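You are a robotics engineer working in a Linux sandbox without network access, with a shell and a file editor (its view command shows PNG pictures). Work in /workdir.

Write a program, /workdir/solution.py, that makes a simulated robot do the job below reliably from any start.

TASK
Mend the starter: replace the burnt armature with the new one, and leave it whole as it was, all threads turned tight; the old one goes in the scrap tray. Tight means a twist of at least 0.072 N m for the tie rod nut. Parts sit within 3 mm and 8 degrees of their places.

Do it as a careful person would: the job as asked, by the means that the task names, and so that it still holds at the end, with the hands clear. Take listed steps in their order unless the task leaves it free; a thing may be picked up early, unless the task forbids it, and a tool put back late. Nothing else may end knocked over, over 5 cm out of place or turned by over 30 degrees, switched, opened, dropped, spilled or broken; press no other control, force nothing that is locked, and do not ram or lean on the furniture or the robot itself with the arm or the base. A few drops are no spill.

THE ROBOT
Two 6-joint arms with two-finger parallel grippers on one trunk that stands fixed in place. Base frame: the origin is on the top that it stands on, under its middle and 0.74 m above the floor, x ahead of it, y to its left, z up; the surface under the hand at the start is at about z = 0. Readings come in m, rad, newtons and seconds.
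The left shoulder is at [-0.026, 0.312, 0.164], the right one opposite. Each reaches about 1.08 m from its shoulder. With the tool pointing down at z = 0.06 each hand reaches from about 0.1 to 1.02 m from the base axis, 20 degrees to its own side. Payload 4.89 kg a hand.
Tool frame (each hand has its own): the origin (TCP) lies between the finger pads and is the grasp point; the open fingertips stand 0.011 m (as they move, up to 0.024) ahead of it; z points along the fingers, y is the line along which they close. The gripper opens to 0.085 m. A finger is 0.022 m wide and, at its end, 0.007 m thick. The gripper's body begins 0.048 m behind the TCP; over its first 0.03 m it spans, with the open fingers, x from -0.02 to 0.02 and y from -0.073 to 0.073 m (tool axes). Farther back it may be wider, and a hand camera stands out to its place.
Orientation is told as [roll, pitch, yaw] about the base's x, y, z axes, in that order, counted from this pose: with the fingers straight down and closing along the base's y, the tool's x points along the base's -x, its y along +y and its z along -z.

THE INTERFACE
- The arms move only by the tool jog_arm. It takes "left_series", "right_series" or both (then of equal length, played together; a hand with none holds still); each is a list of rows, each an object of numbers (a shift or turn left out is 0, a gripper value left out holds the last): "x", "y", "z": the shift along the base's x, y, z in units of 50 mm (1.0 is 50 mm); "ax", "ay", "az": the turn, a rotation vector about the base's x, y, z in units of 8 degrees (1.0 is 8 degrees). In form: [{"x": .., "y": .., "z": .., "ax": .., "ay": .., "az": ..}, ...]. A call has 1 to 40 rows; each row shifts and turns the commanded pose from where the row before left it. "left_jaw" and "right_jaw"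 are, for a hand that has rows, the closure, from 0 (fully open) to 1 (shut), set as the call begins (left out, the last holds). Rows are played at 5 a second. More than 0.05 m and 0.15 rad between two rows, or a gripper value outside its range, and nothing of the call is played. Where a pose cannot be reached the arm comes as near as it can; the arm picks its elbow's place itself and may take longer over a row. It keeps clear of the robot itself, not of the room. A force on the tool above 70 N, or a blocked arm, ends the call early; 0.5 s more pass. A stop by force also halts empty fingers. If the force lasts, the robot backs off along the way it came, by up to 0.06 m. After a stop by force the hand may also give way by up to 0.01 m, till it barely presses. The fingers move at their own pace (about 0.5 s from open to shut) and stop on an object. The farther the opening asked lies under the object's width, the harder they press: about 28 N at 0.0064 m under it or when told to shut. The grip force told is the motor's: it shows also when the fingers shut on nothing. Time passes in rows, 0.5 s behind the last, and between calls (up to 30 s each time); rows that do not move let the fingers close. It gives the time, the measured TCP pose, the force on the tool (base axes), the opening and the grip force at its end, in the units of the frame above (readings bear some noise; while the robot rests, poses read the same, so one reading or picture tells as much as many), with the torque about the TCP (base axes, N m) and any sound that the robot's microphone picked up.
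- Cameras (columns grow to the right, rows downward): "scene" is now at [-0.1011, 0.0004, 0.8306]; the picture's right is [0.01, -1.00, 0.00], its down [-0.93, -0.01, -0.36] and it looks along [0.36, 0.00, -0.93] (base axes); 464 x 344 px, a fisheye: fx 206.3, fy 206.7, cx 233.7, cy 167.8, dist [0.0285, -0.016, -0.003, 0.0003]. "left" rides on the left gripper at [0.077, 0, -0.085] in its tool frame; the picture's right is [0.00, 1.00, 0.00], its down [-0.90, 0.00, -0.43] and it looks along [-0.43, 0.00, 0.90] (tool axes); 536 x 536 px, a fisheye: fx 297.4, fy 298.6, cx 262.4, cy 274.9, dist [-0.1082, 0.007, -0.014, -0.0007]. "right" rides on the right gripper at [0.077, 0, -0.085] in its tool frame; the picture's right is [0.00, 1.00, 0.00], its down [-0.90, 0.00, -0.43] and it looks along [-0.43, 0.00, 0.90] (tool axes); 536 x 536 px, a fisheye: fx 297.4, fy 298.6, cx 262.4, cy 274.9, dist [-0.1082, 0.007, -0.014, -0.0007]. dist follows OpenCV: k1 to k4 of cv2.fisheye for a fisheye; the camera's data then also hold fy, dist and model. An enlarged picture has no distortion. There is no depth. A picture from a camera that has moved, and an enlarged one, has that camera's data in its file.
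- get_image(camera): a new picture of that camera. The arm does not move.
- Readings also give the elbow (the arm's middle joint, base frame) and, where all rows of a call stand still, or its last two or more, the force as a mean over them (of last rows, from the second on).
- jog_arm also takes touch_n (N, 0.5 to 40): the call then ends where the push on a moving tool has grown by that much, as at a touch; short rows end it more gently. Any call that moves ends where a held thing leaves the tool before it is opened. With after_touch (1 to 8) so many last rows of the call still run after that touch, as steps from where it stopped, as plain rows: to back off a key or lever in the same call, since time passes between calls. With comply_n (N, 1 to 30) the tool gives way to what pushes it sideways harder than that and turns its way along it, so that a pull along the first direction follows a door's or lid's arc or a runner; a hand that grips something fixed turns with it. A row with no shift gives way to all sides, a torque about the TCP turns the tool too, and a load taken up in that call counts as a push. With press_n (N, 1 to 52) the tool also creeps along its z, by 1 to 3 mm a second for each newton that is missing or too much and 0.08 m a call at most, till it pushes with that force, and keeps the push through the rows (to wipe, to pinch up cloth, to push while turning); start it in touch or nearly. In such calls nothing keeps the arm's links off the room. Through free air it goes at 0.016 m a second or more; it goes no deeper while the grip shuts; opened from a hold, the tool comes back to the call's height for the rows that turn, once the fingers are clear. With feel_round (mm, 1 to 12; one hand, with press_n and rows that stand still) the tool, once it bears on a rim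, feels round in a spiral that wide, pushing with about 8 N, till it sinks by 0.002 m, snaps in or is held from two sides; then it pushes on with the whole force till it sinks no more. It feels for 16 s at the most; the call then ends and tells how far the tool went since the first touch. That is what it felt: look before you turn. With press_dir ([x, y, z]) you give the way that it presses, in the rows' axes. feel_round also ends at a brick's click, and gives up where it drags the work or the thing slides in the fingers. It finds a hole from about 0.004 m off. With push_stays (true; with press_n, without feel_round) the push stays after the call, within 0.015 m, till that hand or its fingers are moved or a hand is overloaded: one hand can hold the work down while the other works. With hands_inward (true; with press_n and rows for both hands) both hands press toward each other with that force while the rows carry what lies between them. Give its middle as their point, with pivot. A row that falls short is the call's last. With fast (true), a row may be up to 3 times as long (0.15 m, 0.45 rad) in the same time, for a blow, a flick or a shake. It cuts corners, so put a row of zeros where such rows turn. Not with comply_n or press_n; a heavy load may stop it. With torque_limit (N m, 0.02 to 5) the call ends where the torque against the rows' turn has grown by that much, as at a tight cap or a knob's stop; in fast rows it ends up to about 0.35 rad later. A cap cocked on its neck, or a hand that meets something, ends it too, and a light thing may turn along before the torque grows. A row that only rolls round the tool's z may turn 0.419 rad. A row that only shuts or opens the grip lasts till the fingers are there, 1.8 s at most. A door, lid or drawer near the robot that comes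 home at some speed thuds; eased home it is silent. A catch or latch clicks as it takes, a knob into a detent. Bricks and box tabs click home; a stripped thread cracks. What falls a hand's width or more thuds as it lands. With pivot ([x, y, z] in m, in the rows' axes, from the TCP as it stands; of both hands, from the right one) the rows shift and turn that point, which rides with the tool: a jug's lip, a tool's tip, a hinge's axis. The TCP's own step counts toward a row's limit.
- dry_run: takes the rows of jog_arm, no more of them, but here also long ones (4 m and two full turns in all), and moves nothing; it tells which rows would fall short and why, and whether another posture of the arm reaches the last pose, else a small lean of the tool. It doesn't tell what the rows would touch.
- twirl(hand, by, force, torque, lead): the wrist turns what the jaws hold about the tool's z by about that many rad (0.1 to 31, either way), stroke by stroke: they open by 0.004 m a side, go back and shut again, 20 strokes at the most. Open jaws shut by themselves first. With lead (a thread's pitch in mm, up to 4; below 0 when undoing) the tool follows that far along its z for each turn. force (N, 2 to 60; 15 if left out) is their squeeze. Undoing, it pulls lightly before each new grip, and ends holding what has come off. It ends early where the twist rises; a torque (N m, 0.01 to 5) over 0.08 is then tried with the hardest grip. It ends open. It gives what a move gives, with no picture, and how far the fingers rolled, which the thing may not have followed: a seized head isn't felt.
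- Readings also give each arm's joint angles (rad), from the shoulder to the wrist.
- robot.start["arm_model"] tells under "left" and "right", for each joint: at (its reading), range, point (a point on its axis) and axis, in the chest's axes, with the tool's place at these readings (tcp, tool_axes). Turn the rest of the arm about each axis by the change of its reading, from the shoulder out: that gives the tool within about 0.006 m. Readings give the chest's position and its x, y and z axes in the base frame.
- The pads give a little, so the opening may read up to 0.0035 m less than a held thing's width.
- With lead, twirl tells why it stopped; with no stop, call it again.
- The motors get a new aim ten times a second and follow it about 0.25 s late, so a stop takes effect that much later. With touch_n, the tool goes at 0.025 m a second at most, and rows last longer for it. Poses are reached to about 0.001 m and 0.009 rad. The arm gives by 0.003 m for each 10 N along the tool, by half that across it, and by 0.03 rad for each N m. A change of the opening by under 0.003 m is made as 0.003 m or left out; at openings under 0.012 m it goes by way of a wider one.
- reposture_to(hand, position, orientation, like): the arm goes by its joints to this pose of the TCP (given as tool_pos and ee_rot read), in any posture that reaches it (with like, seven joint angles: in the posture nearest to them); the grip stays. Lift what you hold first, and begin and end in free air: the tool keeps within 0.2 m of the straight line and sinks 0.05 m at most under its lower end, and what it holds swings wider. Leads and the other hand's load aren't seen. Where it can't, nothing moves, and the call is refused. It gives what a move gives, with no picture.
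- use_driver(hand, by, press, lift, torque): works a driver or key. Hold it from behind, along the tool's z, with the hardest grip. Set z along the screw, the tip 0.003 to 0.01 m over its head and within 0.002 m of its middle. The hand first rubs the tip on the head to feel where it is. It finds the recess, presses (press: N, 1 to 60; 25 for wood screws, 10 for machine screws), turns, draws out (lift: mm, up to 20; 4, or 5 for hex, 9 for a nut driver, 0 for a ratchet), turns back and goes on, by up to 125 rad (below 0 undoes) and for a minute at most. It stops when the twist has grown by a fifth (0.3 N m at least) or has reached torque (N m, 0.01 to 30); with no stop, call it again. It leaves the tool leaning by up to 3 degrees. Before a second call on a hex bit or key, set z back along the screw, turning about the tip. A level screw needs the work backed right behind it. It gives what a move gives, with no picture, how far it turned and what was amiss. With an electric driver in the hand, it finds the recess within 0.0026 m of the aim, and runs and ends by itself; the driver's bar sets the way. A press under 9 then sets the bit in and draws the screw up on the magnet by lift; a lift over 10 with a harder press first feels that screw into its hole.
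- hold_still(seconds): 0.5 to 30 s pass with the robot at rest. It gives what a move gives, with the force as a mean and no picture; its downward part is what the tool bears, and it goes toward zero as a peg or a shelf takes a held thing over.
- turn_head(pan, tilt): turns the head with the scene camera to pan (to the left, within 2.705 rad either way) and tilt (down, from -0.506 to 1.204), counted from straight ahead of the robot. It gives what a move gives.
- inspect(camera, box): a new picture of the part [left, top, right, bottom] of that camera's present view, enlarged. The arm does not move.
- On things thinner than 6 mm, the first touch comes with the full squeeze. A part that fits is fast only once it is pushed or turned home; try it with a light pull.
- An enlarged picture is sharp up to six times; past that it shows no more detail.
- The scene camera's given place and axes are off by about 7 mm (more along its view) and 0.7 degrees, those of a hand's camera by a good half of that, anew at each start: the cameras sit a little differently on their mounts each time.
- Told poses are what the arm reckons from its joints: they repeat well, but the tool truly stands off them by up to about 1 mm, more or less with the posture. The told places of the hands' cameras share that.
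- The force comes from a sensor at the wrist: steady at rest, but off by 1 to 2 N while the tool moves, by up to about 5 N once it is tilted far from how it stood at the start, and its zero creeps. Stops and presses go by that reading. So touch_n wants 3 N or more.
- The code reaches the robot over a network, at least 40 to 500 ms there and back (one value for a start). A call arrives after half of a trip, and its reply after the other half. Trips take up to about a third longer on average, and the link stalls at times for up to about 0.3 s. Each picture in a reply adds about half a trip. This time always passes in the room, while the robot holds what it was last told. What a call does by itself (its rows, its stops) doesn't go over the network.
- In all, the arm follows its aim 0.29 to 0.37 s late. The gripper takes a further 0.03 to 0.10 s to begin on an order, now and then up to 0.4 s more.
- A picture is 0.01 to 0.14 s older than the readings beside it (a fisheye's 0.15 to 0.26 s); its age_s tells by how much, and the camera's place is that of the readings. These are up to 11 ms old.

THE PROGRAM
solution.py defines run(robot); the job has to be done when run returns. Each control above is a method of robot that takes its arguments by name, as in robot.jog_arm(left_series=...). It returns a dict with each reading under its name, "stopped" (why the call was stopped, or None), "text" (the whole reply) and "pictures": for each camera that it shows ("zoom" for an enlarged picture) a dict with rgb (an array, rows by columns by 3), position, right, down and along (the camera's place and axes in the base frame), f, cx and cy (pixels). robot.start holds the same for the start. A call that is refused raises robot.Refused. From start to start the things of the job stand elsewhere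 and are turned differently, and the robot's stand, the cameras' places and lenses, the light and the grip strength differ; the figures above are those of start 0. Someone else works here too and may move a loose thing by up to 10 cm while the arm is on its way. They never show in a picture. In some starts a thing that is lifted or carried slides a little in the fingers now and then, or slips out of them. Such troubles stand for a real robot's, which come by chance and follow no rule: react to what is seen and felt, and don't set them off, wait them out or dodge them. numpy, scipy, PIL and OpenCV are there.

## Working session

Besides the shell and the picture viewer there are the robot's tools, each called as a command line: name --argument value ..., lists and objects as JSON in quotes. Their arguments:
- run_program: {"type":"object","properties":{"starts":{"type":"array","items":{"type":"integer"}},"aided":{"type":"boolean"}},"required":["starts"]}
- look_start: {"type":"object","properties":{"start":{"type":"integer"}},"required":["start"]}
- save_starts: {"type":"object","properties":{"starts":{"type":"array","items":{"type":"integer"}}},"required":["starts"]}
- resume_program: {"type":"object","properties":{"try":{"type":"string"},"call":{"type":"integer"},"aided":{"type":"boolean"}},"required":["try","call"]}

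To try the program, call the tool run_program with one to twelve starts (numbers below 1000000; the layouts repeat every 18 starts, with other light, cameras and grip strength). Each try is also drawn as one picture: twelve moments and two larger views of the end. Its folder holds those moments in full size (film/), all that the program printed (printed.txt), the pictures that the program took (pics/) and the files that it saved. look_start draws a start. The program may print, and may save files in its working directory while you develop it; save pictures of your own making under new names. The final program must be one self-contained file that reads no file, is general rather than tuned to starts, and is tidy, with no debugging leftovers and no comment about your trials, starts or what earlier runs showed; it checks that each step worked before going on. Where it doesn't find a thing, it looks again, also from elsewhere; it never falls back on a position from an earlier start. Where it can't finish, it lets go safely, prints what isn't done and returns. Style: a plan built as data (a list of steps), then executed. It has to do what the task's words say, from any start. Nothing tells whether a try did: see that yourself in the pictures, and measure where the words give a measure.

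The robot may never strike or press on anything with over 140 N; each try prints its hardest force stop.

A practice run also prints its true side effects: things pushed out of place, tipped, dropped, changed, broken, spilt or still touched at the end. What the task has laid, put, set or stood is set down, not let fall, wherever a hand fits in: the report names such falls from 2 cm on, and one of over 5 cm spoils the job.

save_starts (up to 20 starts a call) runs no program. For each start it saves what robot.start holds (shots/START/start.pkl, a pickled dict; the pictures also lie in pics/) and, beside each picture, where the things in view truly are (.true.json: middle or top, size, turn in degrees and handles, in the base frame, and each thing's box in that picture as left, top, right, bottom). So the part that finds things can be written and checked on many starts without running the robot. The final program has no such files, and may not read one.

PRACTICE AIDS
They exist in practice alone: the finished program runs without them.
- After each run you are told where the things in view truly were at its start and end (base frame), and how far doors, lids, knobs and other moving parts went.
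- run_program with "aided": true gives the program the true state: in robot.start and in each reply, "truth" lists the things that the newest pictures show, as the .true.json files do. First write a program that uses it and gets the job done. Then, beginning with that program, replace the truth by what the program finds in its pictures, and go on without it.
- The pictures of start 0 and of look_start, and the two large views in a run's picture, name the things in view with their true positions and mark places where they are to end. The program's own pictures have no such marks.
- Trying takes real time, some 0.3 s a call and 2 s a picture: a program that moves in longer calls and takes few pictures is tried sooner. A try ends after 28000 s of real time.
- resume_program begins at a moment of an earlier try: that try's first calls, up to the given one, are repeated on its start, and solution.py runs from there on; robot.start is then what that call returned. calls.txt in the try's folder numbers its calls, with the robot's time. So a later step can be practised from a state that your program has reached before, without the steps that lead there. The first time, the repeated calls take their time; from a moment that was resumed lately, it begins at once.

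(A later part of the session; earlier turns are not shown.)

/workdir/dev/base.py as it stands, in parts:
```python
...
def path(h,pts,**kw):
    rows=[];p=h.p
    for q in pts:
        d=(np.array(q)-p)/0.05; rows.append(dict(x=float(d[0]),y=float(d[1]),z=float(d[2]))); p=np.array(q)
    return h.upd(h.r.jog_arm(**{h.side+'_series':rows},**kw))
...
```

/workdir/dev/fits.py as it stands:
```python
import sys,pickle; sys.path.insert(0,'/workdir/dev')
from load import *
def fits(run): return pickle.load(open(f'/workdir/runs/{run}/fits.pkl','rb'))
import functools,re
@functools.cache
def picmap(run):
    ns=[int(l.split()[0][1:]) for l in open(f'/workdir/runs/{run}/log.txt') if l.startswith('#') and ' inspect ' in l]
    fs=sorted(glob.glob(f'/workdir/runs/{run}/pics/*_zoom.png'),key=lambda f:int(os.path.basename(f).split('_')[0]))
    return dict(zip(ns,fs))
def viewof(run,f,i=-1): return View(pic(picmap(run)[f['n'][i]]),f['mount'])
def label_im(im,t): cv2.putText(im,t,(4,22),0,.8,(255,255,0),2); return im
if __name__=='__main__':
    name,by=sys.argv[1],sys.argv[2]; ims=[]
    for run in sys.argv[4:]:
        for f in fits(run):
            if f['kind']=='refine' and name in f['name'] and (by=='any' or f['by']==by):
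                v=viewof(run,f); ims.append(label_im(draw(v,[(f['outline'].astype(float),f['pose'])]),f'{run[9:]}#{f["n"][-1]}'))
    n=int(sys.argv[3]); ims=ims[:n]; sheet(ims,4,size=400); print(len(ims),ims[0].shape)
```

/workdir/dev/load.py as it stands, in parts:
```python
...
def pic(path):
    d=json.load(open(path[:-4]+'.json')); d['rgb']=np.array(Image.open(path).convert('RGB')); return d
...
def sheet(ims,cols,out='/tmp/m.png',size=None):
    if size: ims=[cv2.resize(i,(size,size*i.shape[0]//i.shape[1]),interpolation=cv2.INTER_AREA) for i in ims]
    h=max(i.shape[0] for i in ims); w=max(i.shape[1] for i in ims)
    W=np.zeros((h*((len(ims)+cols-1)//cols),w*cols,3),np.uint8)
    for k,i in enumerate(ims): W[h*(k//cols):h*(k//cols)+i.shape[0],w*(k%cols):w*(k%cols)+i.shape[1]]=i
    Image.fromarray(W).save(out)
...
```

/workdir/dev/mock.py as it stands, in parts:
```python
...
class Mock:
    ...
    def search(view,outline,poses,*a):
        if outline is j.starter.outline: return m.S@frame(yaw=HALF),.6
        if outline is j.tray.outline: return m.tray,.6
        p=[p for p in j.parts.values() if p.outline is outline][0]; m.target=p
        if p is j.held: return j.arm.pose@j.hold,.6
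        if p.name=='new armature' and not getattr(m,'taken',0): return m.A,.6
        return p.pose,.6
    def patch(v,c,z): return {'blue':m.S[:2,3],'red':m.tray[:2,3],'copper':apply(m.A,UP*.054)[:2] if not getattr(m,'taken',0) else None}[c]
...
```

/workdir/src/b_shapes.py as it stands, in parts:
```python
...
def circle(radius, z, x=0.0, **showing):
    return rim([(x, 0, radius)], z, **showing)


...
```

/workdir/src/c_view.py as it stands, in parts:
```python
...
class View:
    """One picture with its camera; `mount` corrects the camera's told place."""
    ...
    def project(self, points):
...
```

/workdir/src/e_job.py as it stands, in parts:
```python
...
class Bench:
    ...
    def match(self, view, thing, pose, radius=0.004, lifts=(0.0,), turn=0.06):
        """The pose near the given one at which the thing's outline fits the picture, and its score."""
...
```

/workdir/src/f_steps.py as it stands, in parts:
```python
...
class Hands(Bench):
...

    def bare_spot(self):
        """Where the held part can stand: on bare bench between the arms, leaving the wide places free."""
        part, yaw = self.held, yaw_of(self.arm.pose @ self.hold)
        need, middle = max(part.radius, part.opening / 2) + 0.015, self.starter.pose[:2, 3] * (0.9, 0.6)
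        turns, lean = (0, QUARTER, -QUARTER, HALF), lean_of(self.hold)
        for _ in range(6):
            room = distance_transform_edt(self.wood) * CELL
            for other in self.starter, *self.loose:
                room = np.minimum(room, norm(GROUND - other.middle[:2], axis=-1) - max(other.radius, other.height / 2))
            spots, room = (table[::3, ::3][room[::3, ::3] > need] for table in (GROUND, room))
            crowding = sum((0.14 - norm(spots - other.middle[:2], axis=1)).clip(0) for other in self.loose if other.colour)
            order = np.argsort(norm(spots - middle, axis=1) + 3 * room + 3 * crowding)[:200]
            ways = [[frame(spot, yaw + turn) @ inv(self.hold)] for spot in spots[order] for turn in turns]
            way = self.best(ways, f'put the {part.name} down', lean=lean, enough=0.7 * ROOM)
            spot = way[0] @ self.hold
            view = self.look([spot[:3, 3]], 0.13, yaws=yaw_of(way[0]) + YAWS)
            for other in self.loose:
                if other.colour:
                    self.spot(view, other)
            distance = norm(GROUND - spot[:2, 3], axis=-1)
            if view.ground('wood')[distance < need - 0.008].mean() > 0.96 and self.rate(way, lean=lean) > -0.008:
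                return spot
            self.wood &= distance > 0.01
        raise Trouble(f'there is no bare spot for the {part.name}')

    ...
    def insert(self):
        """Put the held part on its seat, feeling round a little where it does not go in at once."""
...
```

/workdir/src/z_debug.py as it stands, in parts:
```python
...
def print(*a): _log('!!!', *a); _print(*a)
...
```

View /tmp/m.png

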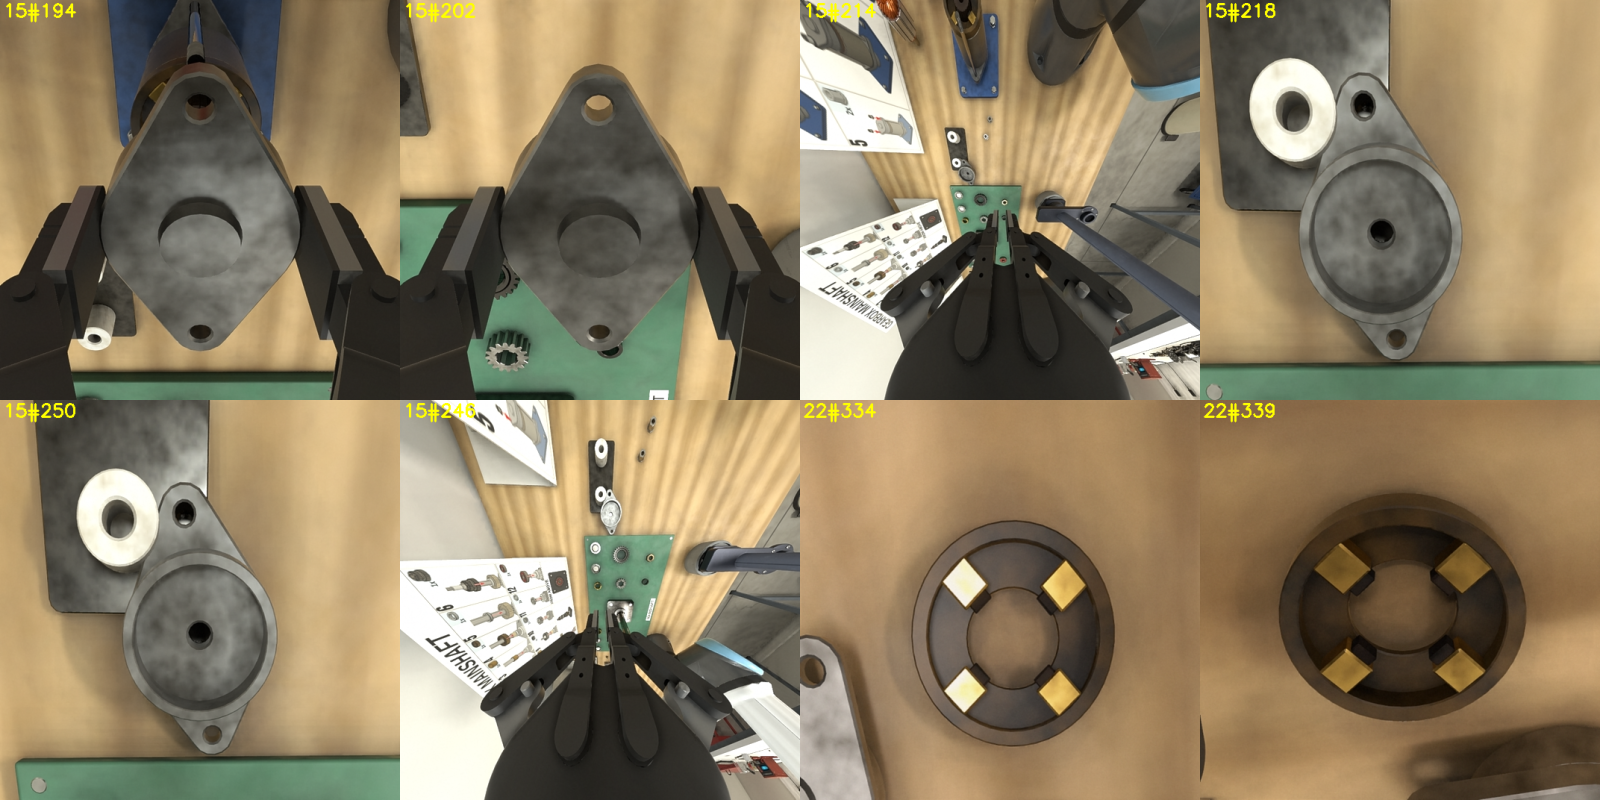

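```bash
cd /workdir; python3 - <<'E'
import json,glob,collections
H=collections.defaultdict(list)
for f in glob.glob('shots/*/pics/*.true.json'):
    d=json.load(open(f)); d=d if isinstance(d,list) else d['things']
    for t in d: H[t['name']].append((tuple(t.get('size',[])),tuple(t.get('foot_top_z',[])),tuple(t.get('centre',[])[:2])))
for k,v in H.items(): print(k,len(v),v[0][0],sorted({x[1] for x in v})[:3], 'x',min(x[2][0] for x in v),max(x[2][0] for x in v),'y',min(x[2][1] for x in v),max(x[2][1] for x in v))
E
cat /tmp/runmock.sh; sed -n 1,200p dev/mock.py
```

```text
new armature 54 (0.04, 0.04, 0.108) [(-0.004, 0.044), (0.0, 0.108), (0.006, 0.114)] x 0.125 0.477 y -0.418 -0.044
brush plate 54 (0.057, 0.056, 0.012) [(0.093, 0.105)] x 0.255 0.355 y -0.435 -0.235
end cover 54 (0.097, 0.058, 0.027) [(0.105, 0.132)] x 0.255 0.355 y -0.435 -0.235
tie rod nut 105 (0.015, 0.015, 0.012) [(0.128, 0.14)] x 0.255 0.355 y -0.424 -0.196
cd /workdir; (OMP_NUM_THREADS=1 python3 dev/mock.py 0 1 2 3 4 5 6 7 8 > /tmp/a.txt 2>&1 & OMP_NUM_THREADS=1 python3 dev/mock.py 9 10 11 12 13 14 15 16 17 > /tmp/b.txt 2>&1; wait); cat /tmp/a.txt /tmp/b.txt | uniq | cut -c1-330
import sys,pickle,time; sys.path.insert(0,'/workdir/dev')
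import load as L
from load import *
def things(k):
    T={}
    for f in glob.glob(f'/workdir/shots/{k}/pics/*.true.json'):
        for t in json.load(open(f))['things']: T.setdefault(t['name'],t)
    return T
class Mock:
    class Refused(Exception): pass
    def __init__(s,k,moveA=(0,0),moveT=(0,0)):
        s.start=pickle.load(open(f'/workdir/shots/{k}/start.pkl','rb')); s.r=dict(s.start); s.t=0; s.k=k
        T=things(k); s.T=T; S=SS[k]
        s.S=frame(S,-QUARTER)
        t=T.get('scrap tray'); s.tray=frame(np.add(t['centre'][:2],moveT),np.radians(t['yaw'])) if t else frame((S[0]+.05,S[1]-.18),QUARTER)
        a=T.get('new armature'); s.miss=[n for n in('scrap tray','new armature','starter motor leaflet') if n not in T]
        if a is None: a=dict(centre=[S[0]-.1,S[1]+.05,.054],tilt=0)
        c=np.add(a['centre'],(*moveA,0))
        s.A=frame((*c[:2],c[2]-.054)) if a['tilt']<45 else frame(c,HALF,QUARTER)@shift(z=-.054)
        s.pose={sd:frame(s.start[sd+'_tool_pos']) for sd in('left','right')}; s.log=[]
    def reply(s,st=None):
        for sd,p in s.pose.items():
            s.r[sd+'_tool_pos']=p[:3,3].copy(); s.r[sd+'_ee_rot']=Rotation.from_matrix(p[:3,:3]).as_euler('xyz')
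        s.r['stopped']=st; s.t+=.8; return dict(s.r)
    def jog_arm(s,touch_n=None,**k):
        sd='left' if 'left_series' in k else 'right'; j=s.job; rows=k[sd+'_series']; assert 1<=len(rows)<=40
        if sd+'_jaw' in k:
            w=(1-k[sd+'_jaw'])*.085; assert 0<=k[sd+'_jaw']<=1
            if w==0: s.r[sd+'_grip_width']=s.target.width; s.r[sd+'_gripper_force']=28
            else: s.r[sd+'_grip_width']=w; s.r[sd+'_gripper_force']=0; s.r[sd+'_moment']=[0,0,0]
        for r in rows:
            d=np.array([r.get(a,0) for a in 'xyz'])*.05; w=np.array([r.get('a'+a,0) for a in 'xyz'])*np.radians(8)
            assert norm(d)<=.05 and norm(w)<=.15,(d,w)
            p=s.pose[sd].copy(); p[:3,3]+=d; p[:3,:3]=Rotation.from_rotvec(w).as_matrix()@p[:3,:3]; s.t+=max(.2,norm(d)/.025 if touch_n else 0)
            if w[2]<-.05 and s.r[sd+'_gripper_force']>5: s.r[sd+'_moment']=[0,0,s.r[sd+'_moment'][2]+.03]
            if touch_n and touch_n<15 and j.held and d[2]<0:
                f=p@j.hold; h=j.held
                if lean_of(f)>.4 and h.name[0]=='b': f=p@shift(z=-PAD); f=frame(f[:3,3]-(0,0,.086))
                sup=h.seat[2,3]+h.rise if apart(f,j.starter.pose@h.seat)<.004 else 0.004 if apart(f,s.tray)<.08 else 0
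                if f[2,3]<sup: return s.reply('touch')
            s.pose[sd]=p
            arm=[a for a in j.arms if a.side==sd][0]
            if j.wall is not None and j.leaflets is not None and p[2,3]<.39:
                g=j.gap(arm,p,p[:3,3]-.02*p[:3,2])
                if g<0.002: s.log.append((s.step,sd,round(g,3),p[:3,3].round(3)))
        return s.reply()
    def dry_run(s,**k):
        rows=list(k.values())[0]; assert len(rows)<=40,len(rows)
        assert sum(norm([r[a] for a in 'xyz']) for r in rows)*.05<4 and sum(norm([r['a'+a] for a in 'xyz']) for r in rows)*8<720
        s.t+=.3; return {'text':'ok'}
    def hold_still(s,seconds): s.t+=seconds-.5; return s.reply()
    def turn_head(s,**k): return s.reply()
    def twirl(s,hand,by,**k):
        s.t+=200
        if by<0: s.r[hand+'_grip_width']=.012; s.r[hand+'_gripper_force']=20
        return s.reply('x')
    def get_image(s,camera): return {'pictures':{'scene':s.start['pictures']['scene']}}
    def inspect(s,camera,box):
        assert 0<=box[0]<box[2]<=535 and 0<=box[1]<box[3]<=535,box
        return {'pictures':{'zoom':s.start['pictures'][camera]}}
G0=View.ground
def rect(c,size,yaw): return np.all(abs((GROUND-c[:2])@frame(yaw=np.radians(yaw))[:2,:2])<np.array(size[:2])/2,-1)
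def trial(k,**kw):
    m=Mock(k,**kw); j=m.job=Job(m); S=SS[k]; m.r['left_moment']=m.r['right_moment']=[0,0,0]
    def search(view,outline,poses,*a):
        if outline is j.starter.outline: return m.S@frame(yaw=HALF),.6
        if outline is j.tray.outline: return m.tray,.6
        p=[p for p in j.parts.values() if p.outline is outline][0]; m.target=p
        if p is j.held: return j.arm.pose@j.hold,.6
        if p.name=='new armature' and not getattr(m,'taken',0): return m.A,.6
        return p.pose,.6
    def patch(v,c,z): return {'blue':m.S[:2,3],'red':m.tray[:2,3],'copper':apply(m.A,UP*.054)[:2] if not getattr(m,'taken',0) else None}[c]
    lf=m.T.get('starter motor leaflet') or dict(centre=[S[0]+.29,S[1]-.03,0],size=[.42,.193],yaw=90)
    ov=[f for f in sorted(glob.glob('/workdir/runs/*/pics/007_zoom.png')) if int(f.split('/')[3].split('start')[1])%18==k and int(f.split('/')[3][:3]) in (10,12,*range(16,999))][::-1]
    def ground(v,c,z=0):
        if ov and c in('wood','pale'): return G0(View(pic(ov[0])),c) if m.step==('survey',) else np.ones(GROUND.shape[:2],bool)
        leaf=rect(lf['centre'],lf['size'],lf['yaw'])
        if c=='pale': return leaf
        if c=='red': return leaf&False
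        return ~(leaf|rect(m.tray[:3,3],(.17,.15),np.degrees(yaw_of(m.tray)))|rect(m.S[:3,3],(.128,.104),90)|rect(m.S[:3,3]+(.04,-.05,0),(.12,.1),90)|rect(m.S[:3,3]+(.085,.195,0),(.128,.062),90)|(GROUND[...,1]>S[1]+.31)|(GROUND[...,1]<S[1]-.33)|(norm(GROUND-(.06,-.42),axis=-1)<.13)|(GROUND[...,0]<.06))
    L.search=search; L.refine=lambda v,o,p,*a,**k:p; View.patch=patch; View.ground=ground
    cal=Job.calibrate
    g=j.grip_on
    def grip_on(p): m.target=p; r=g(p); m.leans.append(round(np.degrees(lean_of(r)))); return r
    j.grip_on=grip_on; m.leans=[]
    rel=j.release
    def release(pl):
        if j.held.name=='new armature': m.taken=1
        rel(pl)
    j.release=release
    bst=j.best
    def best(ways,what,*a,**k):
        w=bst(ways,what,*a,**k)
        if 'tray' in what: m.trayinfo='tray rate %.1f lean %.0f-%.0f hd %.0f'%(1e3*j.rate(w),np.degrees(lean_of(w[0])),np.degrees(lean_of(w[-1])),np.degrees(np.arctan2(*(w[-1]-w[0])[1::-1,3])))
        return w
    j.best=best; m.trayinfo=''
    def calibrate(): j.arm.mount=np.zeros(6); j.look(j.starter.points,.06,level=.27)
    j.calibrate=calibrate
    t0=time.time(); ok=True; spots=[]
    for step,*names in PLAN:
        m.step=(step,*names)
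        if not j.carry_out(step,[j.parts[n] for n in names]): ok=False; break
        if step=='remove': spots.append(tuple((j.parts[names[0]].pose[:2,3]-S).round(2).tolist()))
    worst={}
    for st,sd,gg,p in m.log:
        if st not in worst or gg<worst[st][1]: worst[st]=(sd,gg,p)
    print(k,'OK' if ok else f'FAIL {m.step}',j.worker.side,'real' if ov else 'synth','sim %.0f cpu %.0f'%(m.t,time.time()-t0),'lean',max(m.leans,default=0),m.trayinfo,spots,m.miss or '',worst or '',flush=True)
if __name__=='__main__':
    for k in (map(int,sys.argv[1:]) if sys.argv[1:] else range(18)): trial(k)Traceback (most recent call last):
  File "<stdin>", line 6, in <module>
  File "<stdin>", line 6, in <genexpr>
IndexError: tuple index out of range
```

```bash
cd /workdir; python3 - <<'E'
import json,glob,collections
H=collections.defaultdict(list)
for f in glob.glob('shots/*/pics/*.true.json'):
    d=json.load(open(f)); d=d if isinstance(d,list) else d['things']
    for t in d:
        if len(t.get('centre',[]))>1: H[t['name']].append((tuple(t.get('size',[])),tuple(t.get('foot_top_z',[])),tuple(t['centre'][:2])))
for k,v in list(H.items())[4:]: print(k,len(v),v[0][0],sorted({x[1] for x in v})[:2], 'x',min(x[2][0] for x in v),max(x[2][0] for x in v),'y',min(x[2][1] for x in v),max(x[2][1] for x in v))
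E
python3 - <<'E'
import sys; sys.path.insert(0,'/workdir/dev')
from load import *
ims=[]
for r in ('016_start15','016_start26','016_start34'):
    ims.append(np.array(Image.open(f'/workdir/runs/{r}/pics/007_zoom.png').convert('RGB')))
sheet(ims,3)
E
```

```text
starter motor leaflet 48 (0.42, 0.193, 0.265) [(0.0, 0.265)] x 0.524 0.646 y -0.397 -0.103
starter case 51 (0.128, 0.104, 0.141) [(0.0, 0.141)] x 0.255 0.355 y -0.385 -0.235
scrap tray 51 (0.16, 0.13, 0.04) [(0.0, 0.04)] x 0.267 0.434 y -0.61 -0.397
armature stand 54 (0.128, 0.062, 0.03) [(0.0, 0.03)] x 0.338 0.44 y -0.24 -0.04
thrust collar 108 (0.032, 0.032, 0.006) [(0.019, 0.025)] x 0.36 0.46 y -0.085 0.177
black gear 54 (0.052, 0.05, 0.014) [(0.012, 0.026)] x 0.277 0.377 y -0.065 0.135
bronze bush 39 (0.026, 0.026, 0.015) [(0.012, 0.027)] x 0.355 0.455 y 0.038 0.238
small splined gear 33 (0.038, 0.038, 0.014) [(0.012, 0.026)] x 0.27 0.37 y 0.03 0.23
shaft nut 27 (0.025, 0.022, 0.011) [(0.012, 0.023)] x 0.18 0.28 y -0.055 0.145
seal sleeve 9 (0.023, 0.023, 0.01) [(0.012, 0.022)] x 0.23 0.28 y 0.025 0.175
mainshaft leaflet 15 (0.42, 0.193, 0.265) [(0.0, 0.265)] x 0.559 0.609 y 0.15 0.35
gearbox mainshaft 3 (0.104, 0.104, 0.184) [(0.012, 0.196)] x 0.315 0.315 y 0.15 0.15
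```

View /tmp/m.png

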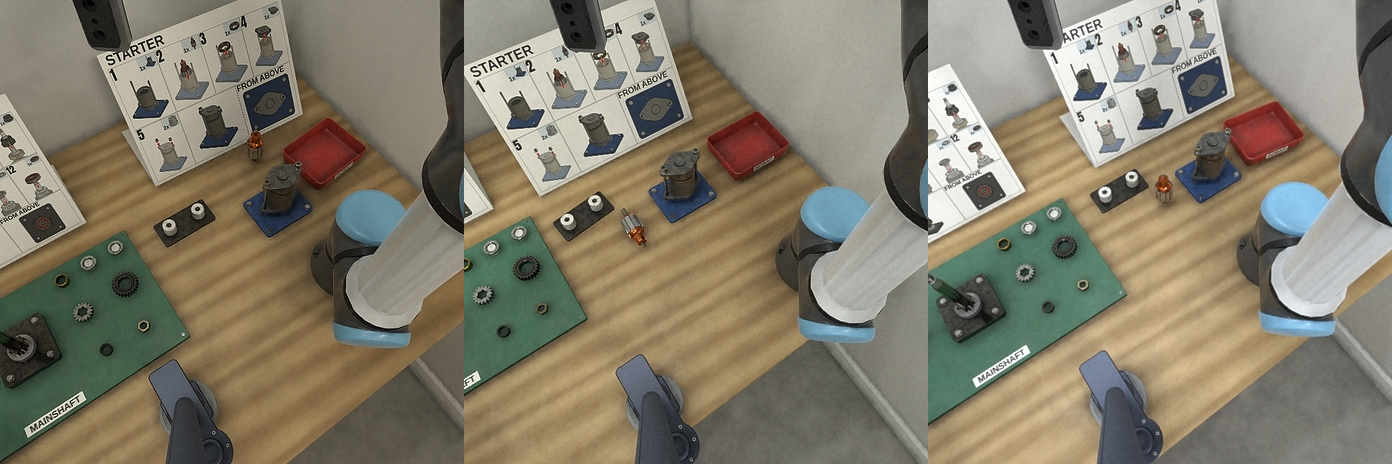

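```bash
cd /workdir; python3 - <<'E'
import re,glob,numpy as np,collections
S=collections.defaultdict(list)
for f in sorted(glob.glob('runs/01[2-6]*/log.txt')):
    last={};step='';held=False;prev=''
    for l in open(f):
        if l.startswith('=== STEP'): step=l[9:].strip()
        if l.startswith('#'):
            m=re.search(r' w([\d.]+) g([-\d.]+)',l)
            if m: held=float(m[2])>5; 
            prev=l[:60]
        if l.startswith('   TRUE'):
            for t in l[8:].split('; '):
                m=re.match(r'(.*) \[(.*), (.*)\] y(\S+) l(\S+) z(\S+)',t); p=np.array([float(m[2]),float(m[3])])
                if m[1] in last and m[1]!='tie rod nut' and np.linalg.norm(p-last[m[1]])>.008 and not (held and m[1] in step): print(f[5:-8],step,m[1],last[m[1]],p,m[4],m[5],prev[:50])
                last[m[1]]=p
        m=re.match(r'   search (.*) r(\d+) .* l([\d.]+)\] score ([\d.]+)',l)
        if m and m[2] in('8','2'): S[m[1].replace('first ','').replace('second ',''),m[2],float(m[3])>45].append(float(m[4]))
for k,v in sorted(S.items()): v=np.sort(v); print(k,len(v),v[:7],np.median(v))
E
```

```text
012_start11 scrap ['burnt armature'] burnt armature [ 0.291 -0.439] [ 0.297 -0.553] -12.0 90 #259 t0 picture<look<hunt<find inspect camera=left
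012_start11 fit ['brush plate'] brush plate [ 0.372 -0.308] [ 0.258 -0.424] -70.0 69 #334 t978 travel<look<find<insert jog_arm series=6
012_start8 scrap ['burnt armature'] burnt armature [ 0.375 -0.363] [ 0.37  -0.471] -144.0 93 #244 t0 picture<look<hunt<find inspect camera=left
016_start10 scrap ['burnt armature'] burnt armature [ 0.308 -0.438] [ 0.309 -0.551] 147.0 93 #287 t0 picture<look<hunt<find inspect camera=left
016_start15 scrap ['burnt armature'] burnt armature [ 0.306 -0.434] [ 0.311 -0.543] -7.0 90 #325 t0 picture<look<hunt<find inspect camera=left
016_start22 scrap ['burnt armature'] burnt armature [ 0.28  -0.452] [ 0.274 -0.56 ] 153.0 93 #276 t0 picture<look<hunt<find inspect camera=left
016_start23 scrap ['burnt armature'] burnt armature [ 0.269 -0.569] [ 0.351 -0.555] 139.0 93 #282 t0 picture<look<hunt<find inspect camera=righ
016_start26 fit ['new armature'] new armature [ 0.275 -0.191] [ 0.352 -0.199] 86.0 90 #417 t1022 jaws<release<set_aside<take_well jog_ar
016_start26 fit ['new armature'] new armature [ 0.276 -0.187] [ 0.275 -0.271] 0.0 90 #470 t1115 jaws<release<set_aside jog_arm series=3
016_start29 scrap ['burnt armature'] burnt armature [ 0.292 -0.441] [ 0.284 -0.551] 171.0 93 #302 t0 picture<look<hunt<find inspect camera=left
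('brush plate', '2', False) 14 [0.82 0.82 0.83 0.83 0.83 0.84 0.84] 0.845
('brush plate', '8', False) 26 [0.19 0.33 0.77 0.78 0.78 0.78 0.79] 0.815
('end cover', '2', False) 18 [0.28 0.37 0.38 0.39 0.39 0.4  0.4 ] 0.605
('end cover', '8', False) 37 [0.01 0.06 0.15 0.17 0.26 0.28 0.28] 0.7
('new armature', '2', False) 12 [0.35 0.39 0.39 0.43 0.44 0.44 0.45] 0.445
('new armature', '2', True) 8 [0.32 0.43 0.52 0.56 0.56 0.57 0.68] 0.56
('new armature', '8', False) 12 [0.32 0.35 0.37 0.38 0.43 0.45 0.5 ] 0.475
('new armature', '8', True) 11 [0.13 0.13 0.19 0.32 0.47 0.55 0.56] 0.55
('nut', '2', False) 28 [0.57 0.57 0.57 0.58 0.58 0.58 0.6 ] 0.64
('nut', '8', False) 52 [0.53 0.57 0.62 0.63 0.64 0.67 0.7 ] 0.755
('scrap tray', '8', False) 22 [0.61 0.62 0.63 0.64 0.64 0.64 0.65] 0.685
('starter', '8', False) 246 [0.55 0.56 0.56 0.57 0.57 0.57 0.57] 0.63
```

```bash
cd /workdir; grep "new armature" runs/016_start23/log.txt | head -3 | cut -c1-200; grep -n "inspect" runs/016_start23/log.txt | grep "bare_spot\|overview\|hunt" | cut -c1-75; python3 - <<'E'
import sys; sys.path.insert(0,'/workdir/dev')
from fits import *
run='016_start23'; pm=picmap(run); ims=[]
ns=[int(l.split()[0][1:]) for l in open(f'/workdir/runs/{run}/log.txt') if ' inspect ' in l and ('bare_spot' in l or 'overview' in l or 'hunt' in l)]
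for n in ns:
    v=View(pic(pm[n])); p=v.patch('copper',.055); print(n,p)
    if n in ns[:1]+ns[3:5]+[290]:
        im=v.rgb.astype(np.uint8).copy()
        if p is not None: cv2.circle(im,tuple(int(x) for x in v.project(np.r_[p,.055])),14,(0,255,0),2)
        ims.append(label_im(im,str(n)))
sheet(ims,4,size=400)
E
```

```text
   TRUE new armature [0.464, -0.311] y141.0 l0 z0.0; brush plate [0.355, -0.385] y-90.0 l0 z0.093; end cover [0.355, -0.385] y-90.0 l0 z0.105; tie rod nut [0.355, -0.346] y-90.0 l0 z0.128; tie rod nut
=== STEP fit ['new armature']
   search new armature r50 [357.2 -540.8 20.0 y-124.5 l90.0] score 0.46 cpu 2.2
8:#6 t0 overview<survey inspect camera=scene,box=[133, 72, 326, 265]
111:#92 t0 picture<look<bare_spot<set_aside inspect camera=right,box=[132, 
195:#157 t0 picture<look<bare_spot<set_aside inspect camera=right,box=[130,
240:#192 t0 picture<look<bare_spot<set_aside inspect camera=right,box=[133,
289:#228 t0 picture<look<bare_spot<set_aside inspect camera=right,box=[128,
342:#265 t0 picture<look<hunt<find inspect camera=right,box=[118, 11, 404, 
363:#282 t0 picture<look<hunt<find inspect camera=right,box=[117, 9, 406, 2
374:#290 t0 picture<look<hunt<find inspect camera=right,box=[120, 15, 400, 
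398:#312 t0 picture<look<hunt<find inspect camera=right,box=[117, 10, 405, 
409:#322 t0 overview<hunt<find<sight inspect camera=scene,box=[102, 83, 288
413:#327 t0 picture<look<hunt<find inspect camera=right,box=[116, 9, 405, 2
663:#509 t0 picture<look<bare_spot<set_aside inspect camera=right,box=[133,
869:#660 t0 picture<look<bare_spot<set_aside inspect camera=right,box=[129,
6 [ 0.49 -0.32]
92 [ 0.49 -0.31]
157 [ 0.46 -0.31]
192 None
228 [ 0.49 -0.32]
265 [ 0.47 -0.28]
282 [ 0.47 -0.29]
290 [ 0.3  -0.56]
312 [ 0.47 -0.28]
322 [ 0.49 -0.31]
327 [ 0.46 -0.32]
509 None
660 None
```

View /tmp/m.png

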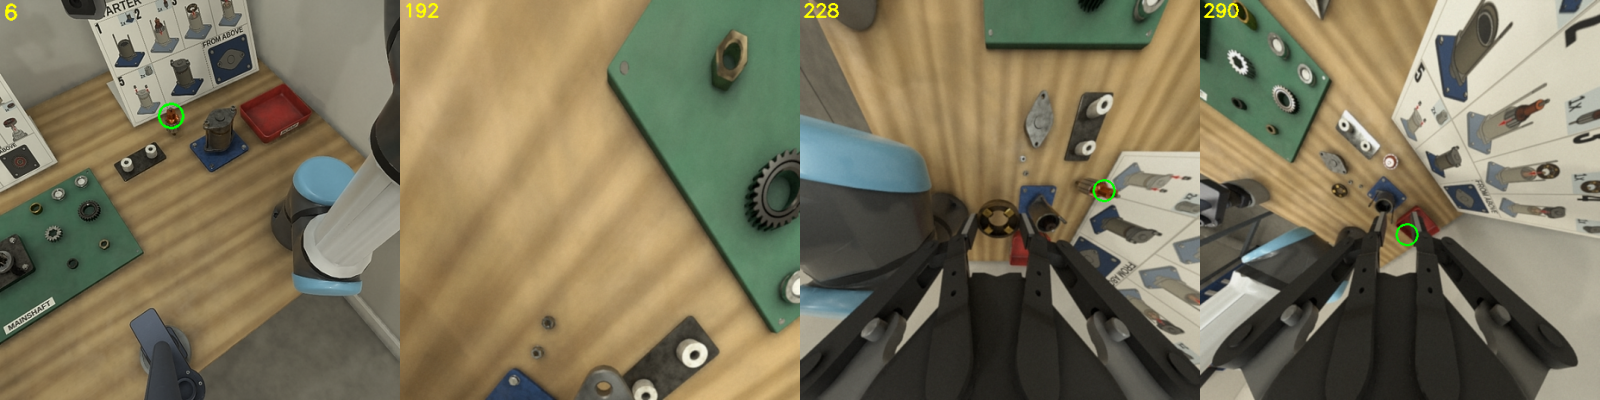

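```bash
cd /workdir; python3 - <<'E'
import sys; sys.path.insert(0,'/workdir/dev')
from fits import *
rows=[]
for run in ('016_start23','016_start15','016_start34','016_start18'):
    pm=picmap(run)
    for l in open(f'/workdir/runs/{run}/log.txt'):
        if ' inspect ' in l and 'scene' not in l:
            n=int(l.split()[0][1:]); b=eval(l.split('box=')[1]); d=json.load(open(pm[n][:-4]+'.json'))
            rows.append((b[2]-b[0],round(d['f']),round(d['f']*(b[2]-b[0])/536),b[:2],run[9:]))
rows.sort()
for r in rows[::9]+rows[-3:]: print(r)
E
```

```text
(89, 1274, 211, [214, 96], '23')
(89, 1289, 214, [221, 98], '15')
(89, 1300, 216, [218, 99], '18')
(89, 1672, 278, [210, 285], '23')
(89, 1679, 279, [210, 282], '23')
(89, 1687, 280, [223, 281], '15')
(89, 1737, 288, [212, 248], '23')
(89, 1739, 289, [212, 247], '23')
(89, 1739, 289, [218, 246], '18')
(89, 1739, 289, [219, 247], '18')
(89, 1739, 289, [229, 244], '34')
(89, 1739, 289, [230, 244], '34')
(89, 1742, 289, [223, 243], '15')
(100, 1136, 212, [217, 93], '15')
(103, 1112, 214, [211, 93], '18')
(134, 1133, 283, [195, 206], '18')
(137, 795, 203, [197, 76], '15')
(138, 798, 206, [194, 77], '18')
(146, 732, 199, [186, 71], '23')
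(156, 929, 270, [185, 226], '18')
(167, 874, 272, [174, 205], '23')
(178, 772, 257, [178, 232], '15')
(187, 716, 250, [162, 233], '23')
(211, 662, 260, [161, 176], '15')
(216, 415, 167, [163, 41], '34')
(221, 402, 166, [160, 40], '34')
(222, 390, 162, [161, 38], '34')
(222, 397, 164, [162, 40], '34')
(223, 390, 162, [162, 39], '34')
(223, 397, 165, [155, 38], '15')
(224, 399, 167, [155, 39], '15')
(226, 394, 166, [152, 38], '18')
(226, 402, 169, [152, 40], '18')
(228, 562, 239, [162, 197], '34')
(229, 363, 155, [141, 33], '23')
(230, 358, 154, [141, 32], '23')
(230, 559, 240, [153, 195], '15')
(235, 440, 193, [147, 61], '15')
(239, 434, 194, [148, 63], '34')
(250, 301, 140, [136, 24], '15')
(253, 293, 138, [133, 24], '23')
(255, 500, 238, [133, 131], '23')
(257, 125, 60, [136, 22], '15')
(261, 429, 209, [126, 88], '23')
(271, 125, 63, [126, 10], '15')
(276, 125, 64, [128, 17], '34')
(284, 125, 66, [124, 13], '34')
(286, 125, 67, [119, 11], '18')
(288, 125, 67, [117, 10], '23')
(289, 125, 67, [116, 9], '23')
(289, 125, 67, [117, 9], '23')
```

```bash
cd /workdir; python3 dev/fits.py 'new arm' find 12 016_start10 016_start15 016_start18 016_start22 016_start23 016_start29 016_start34 016_start26
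```

```text
12 (536, 536, 3)
```

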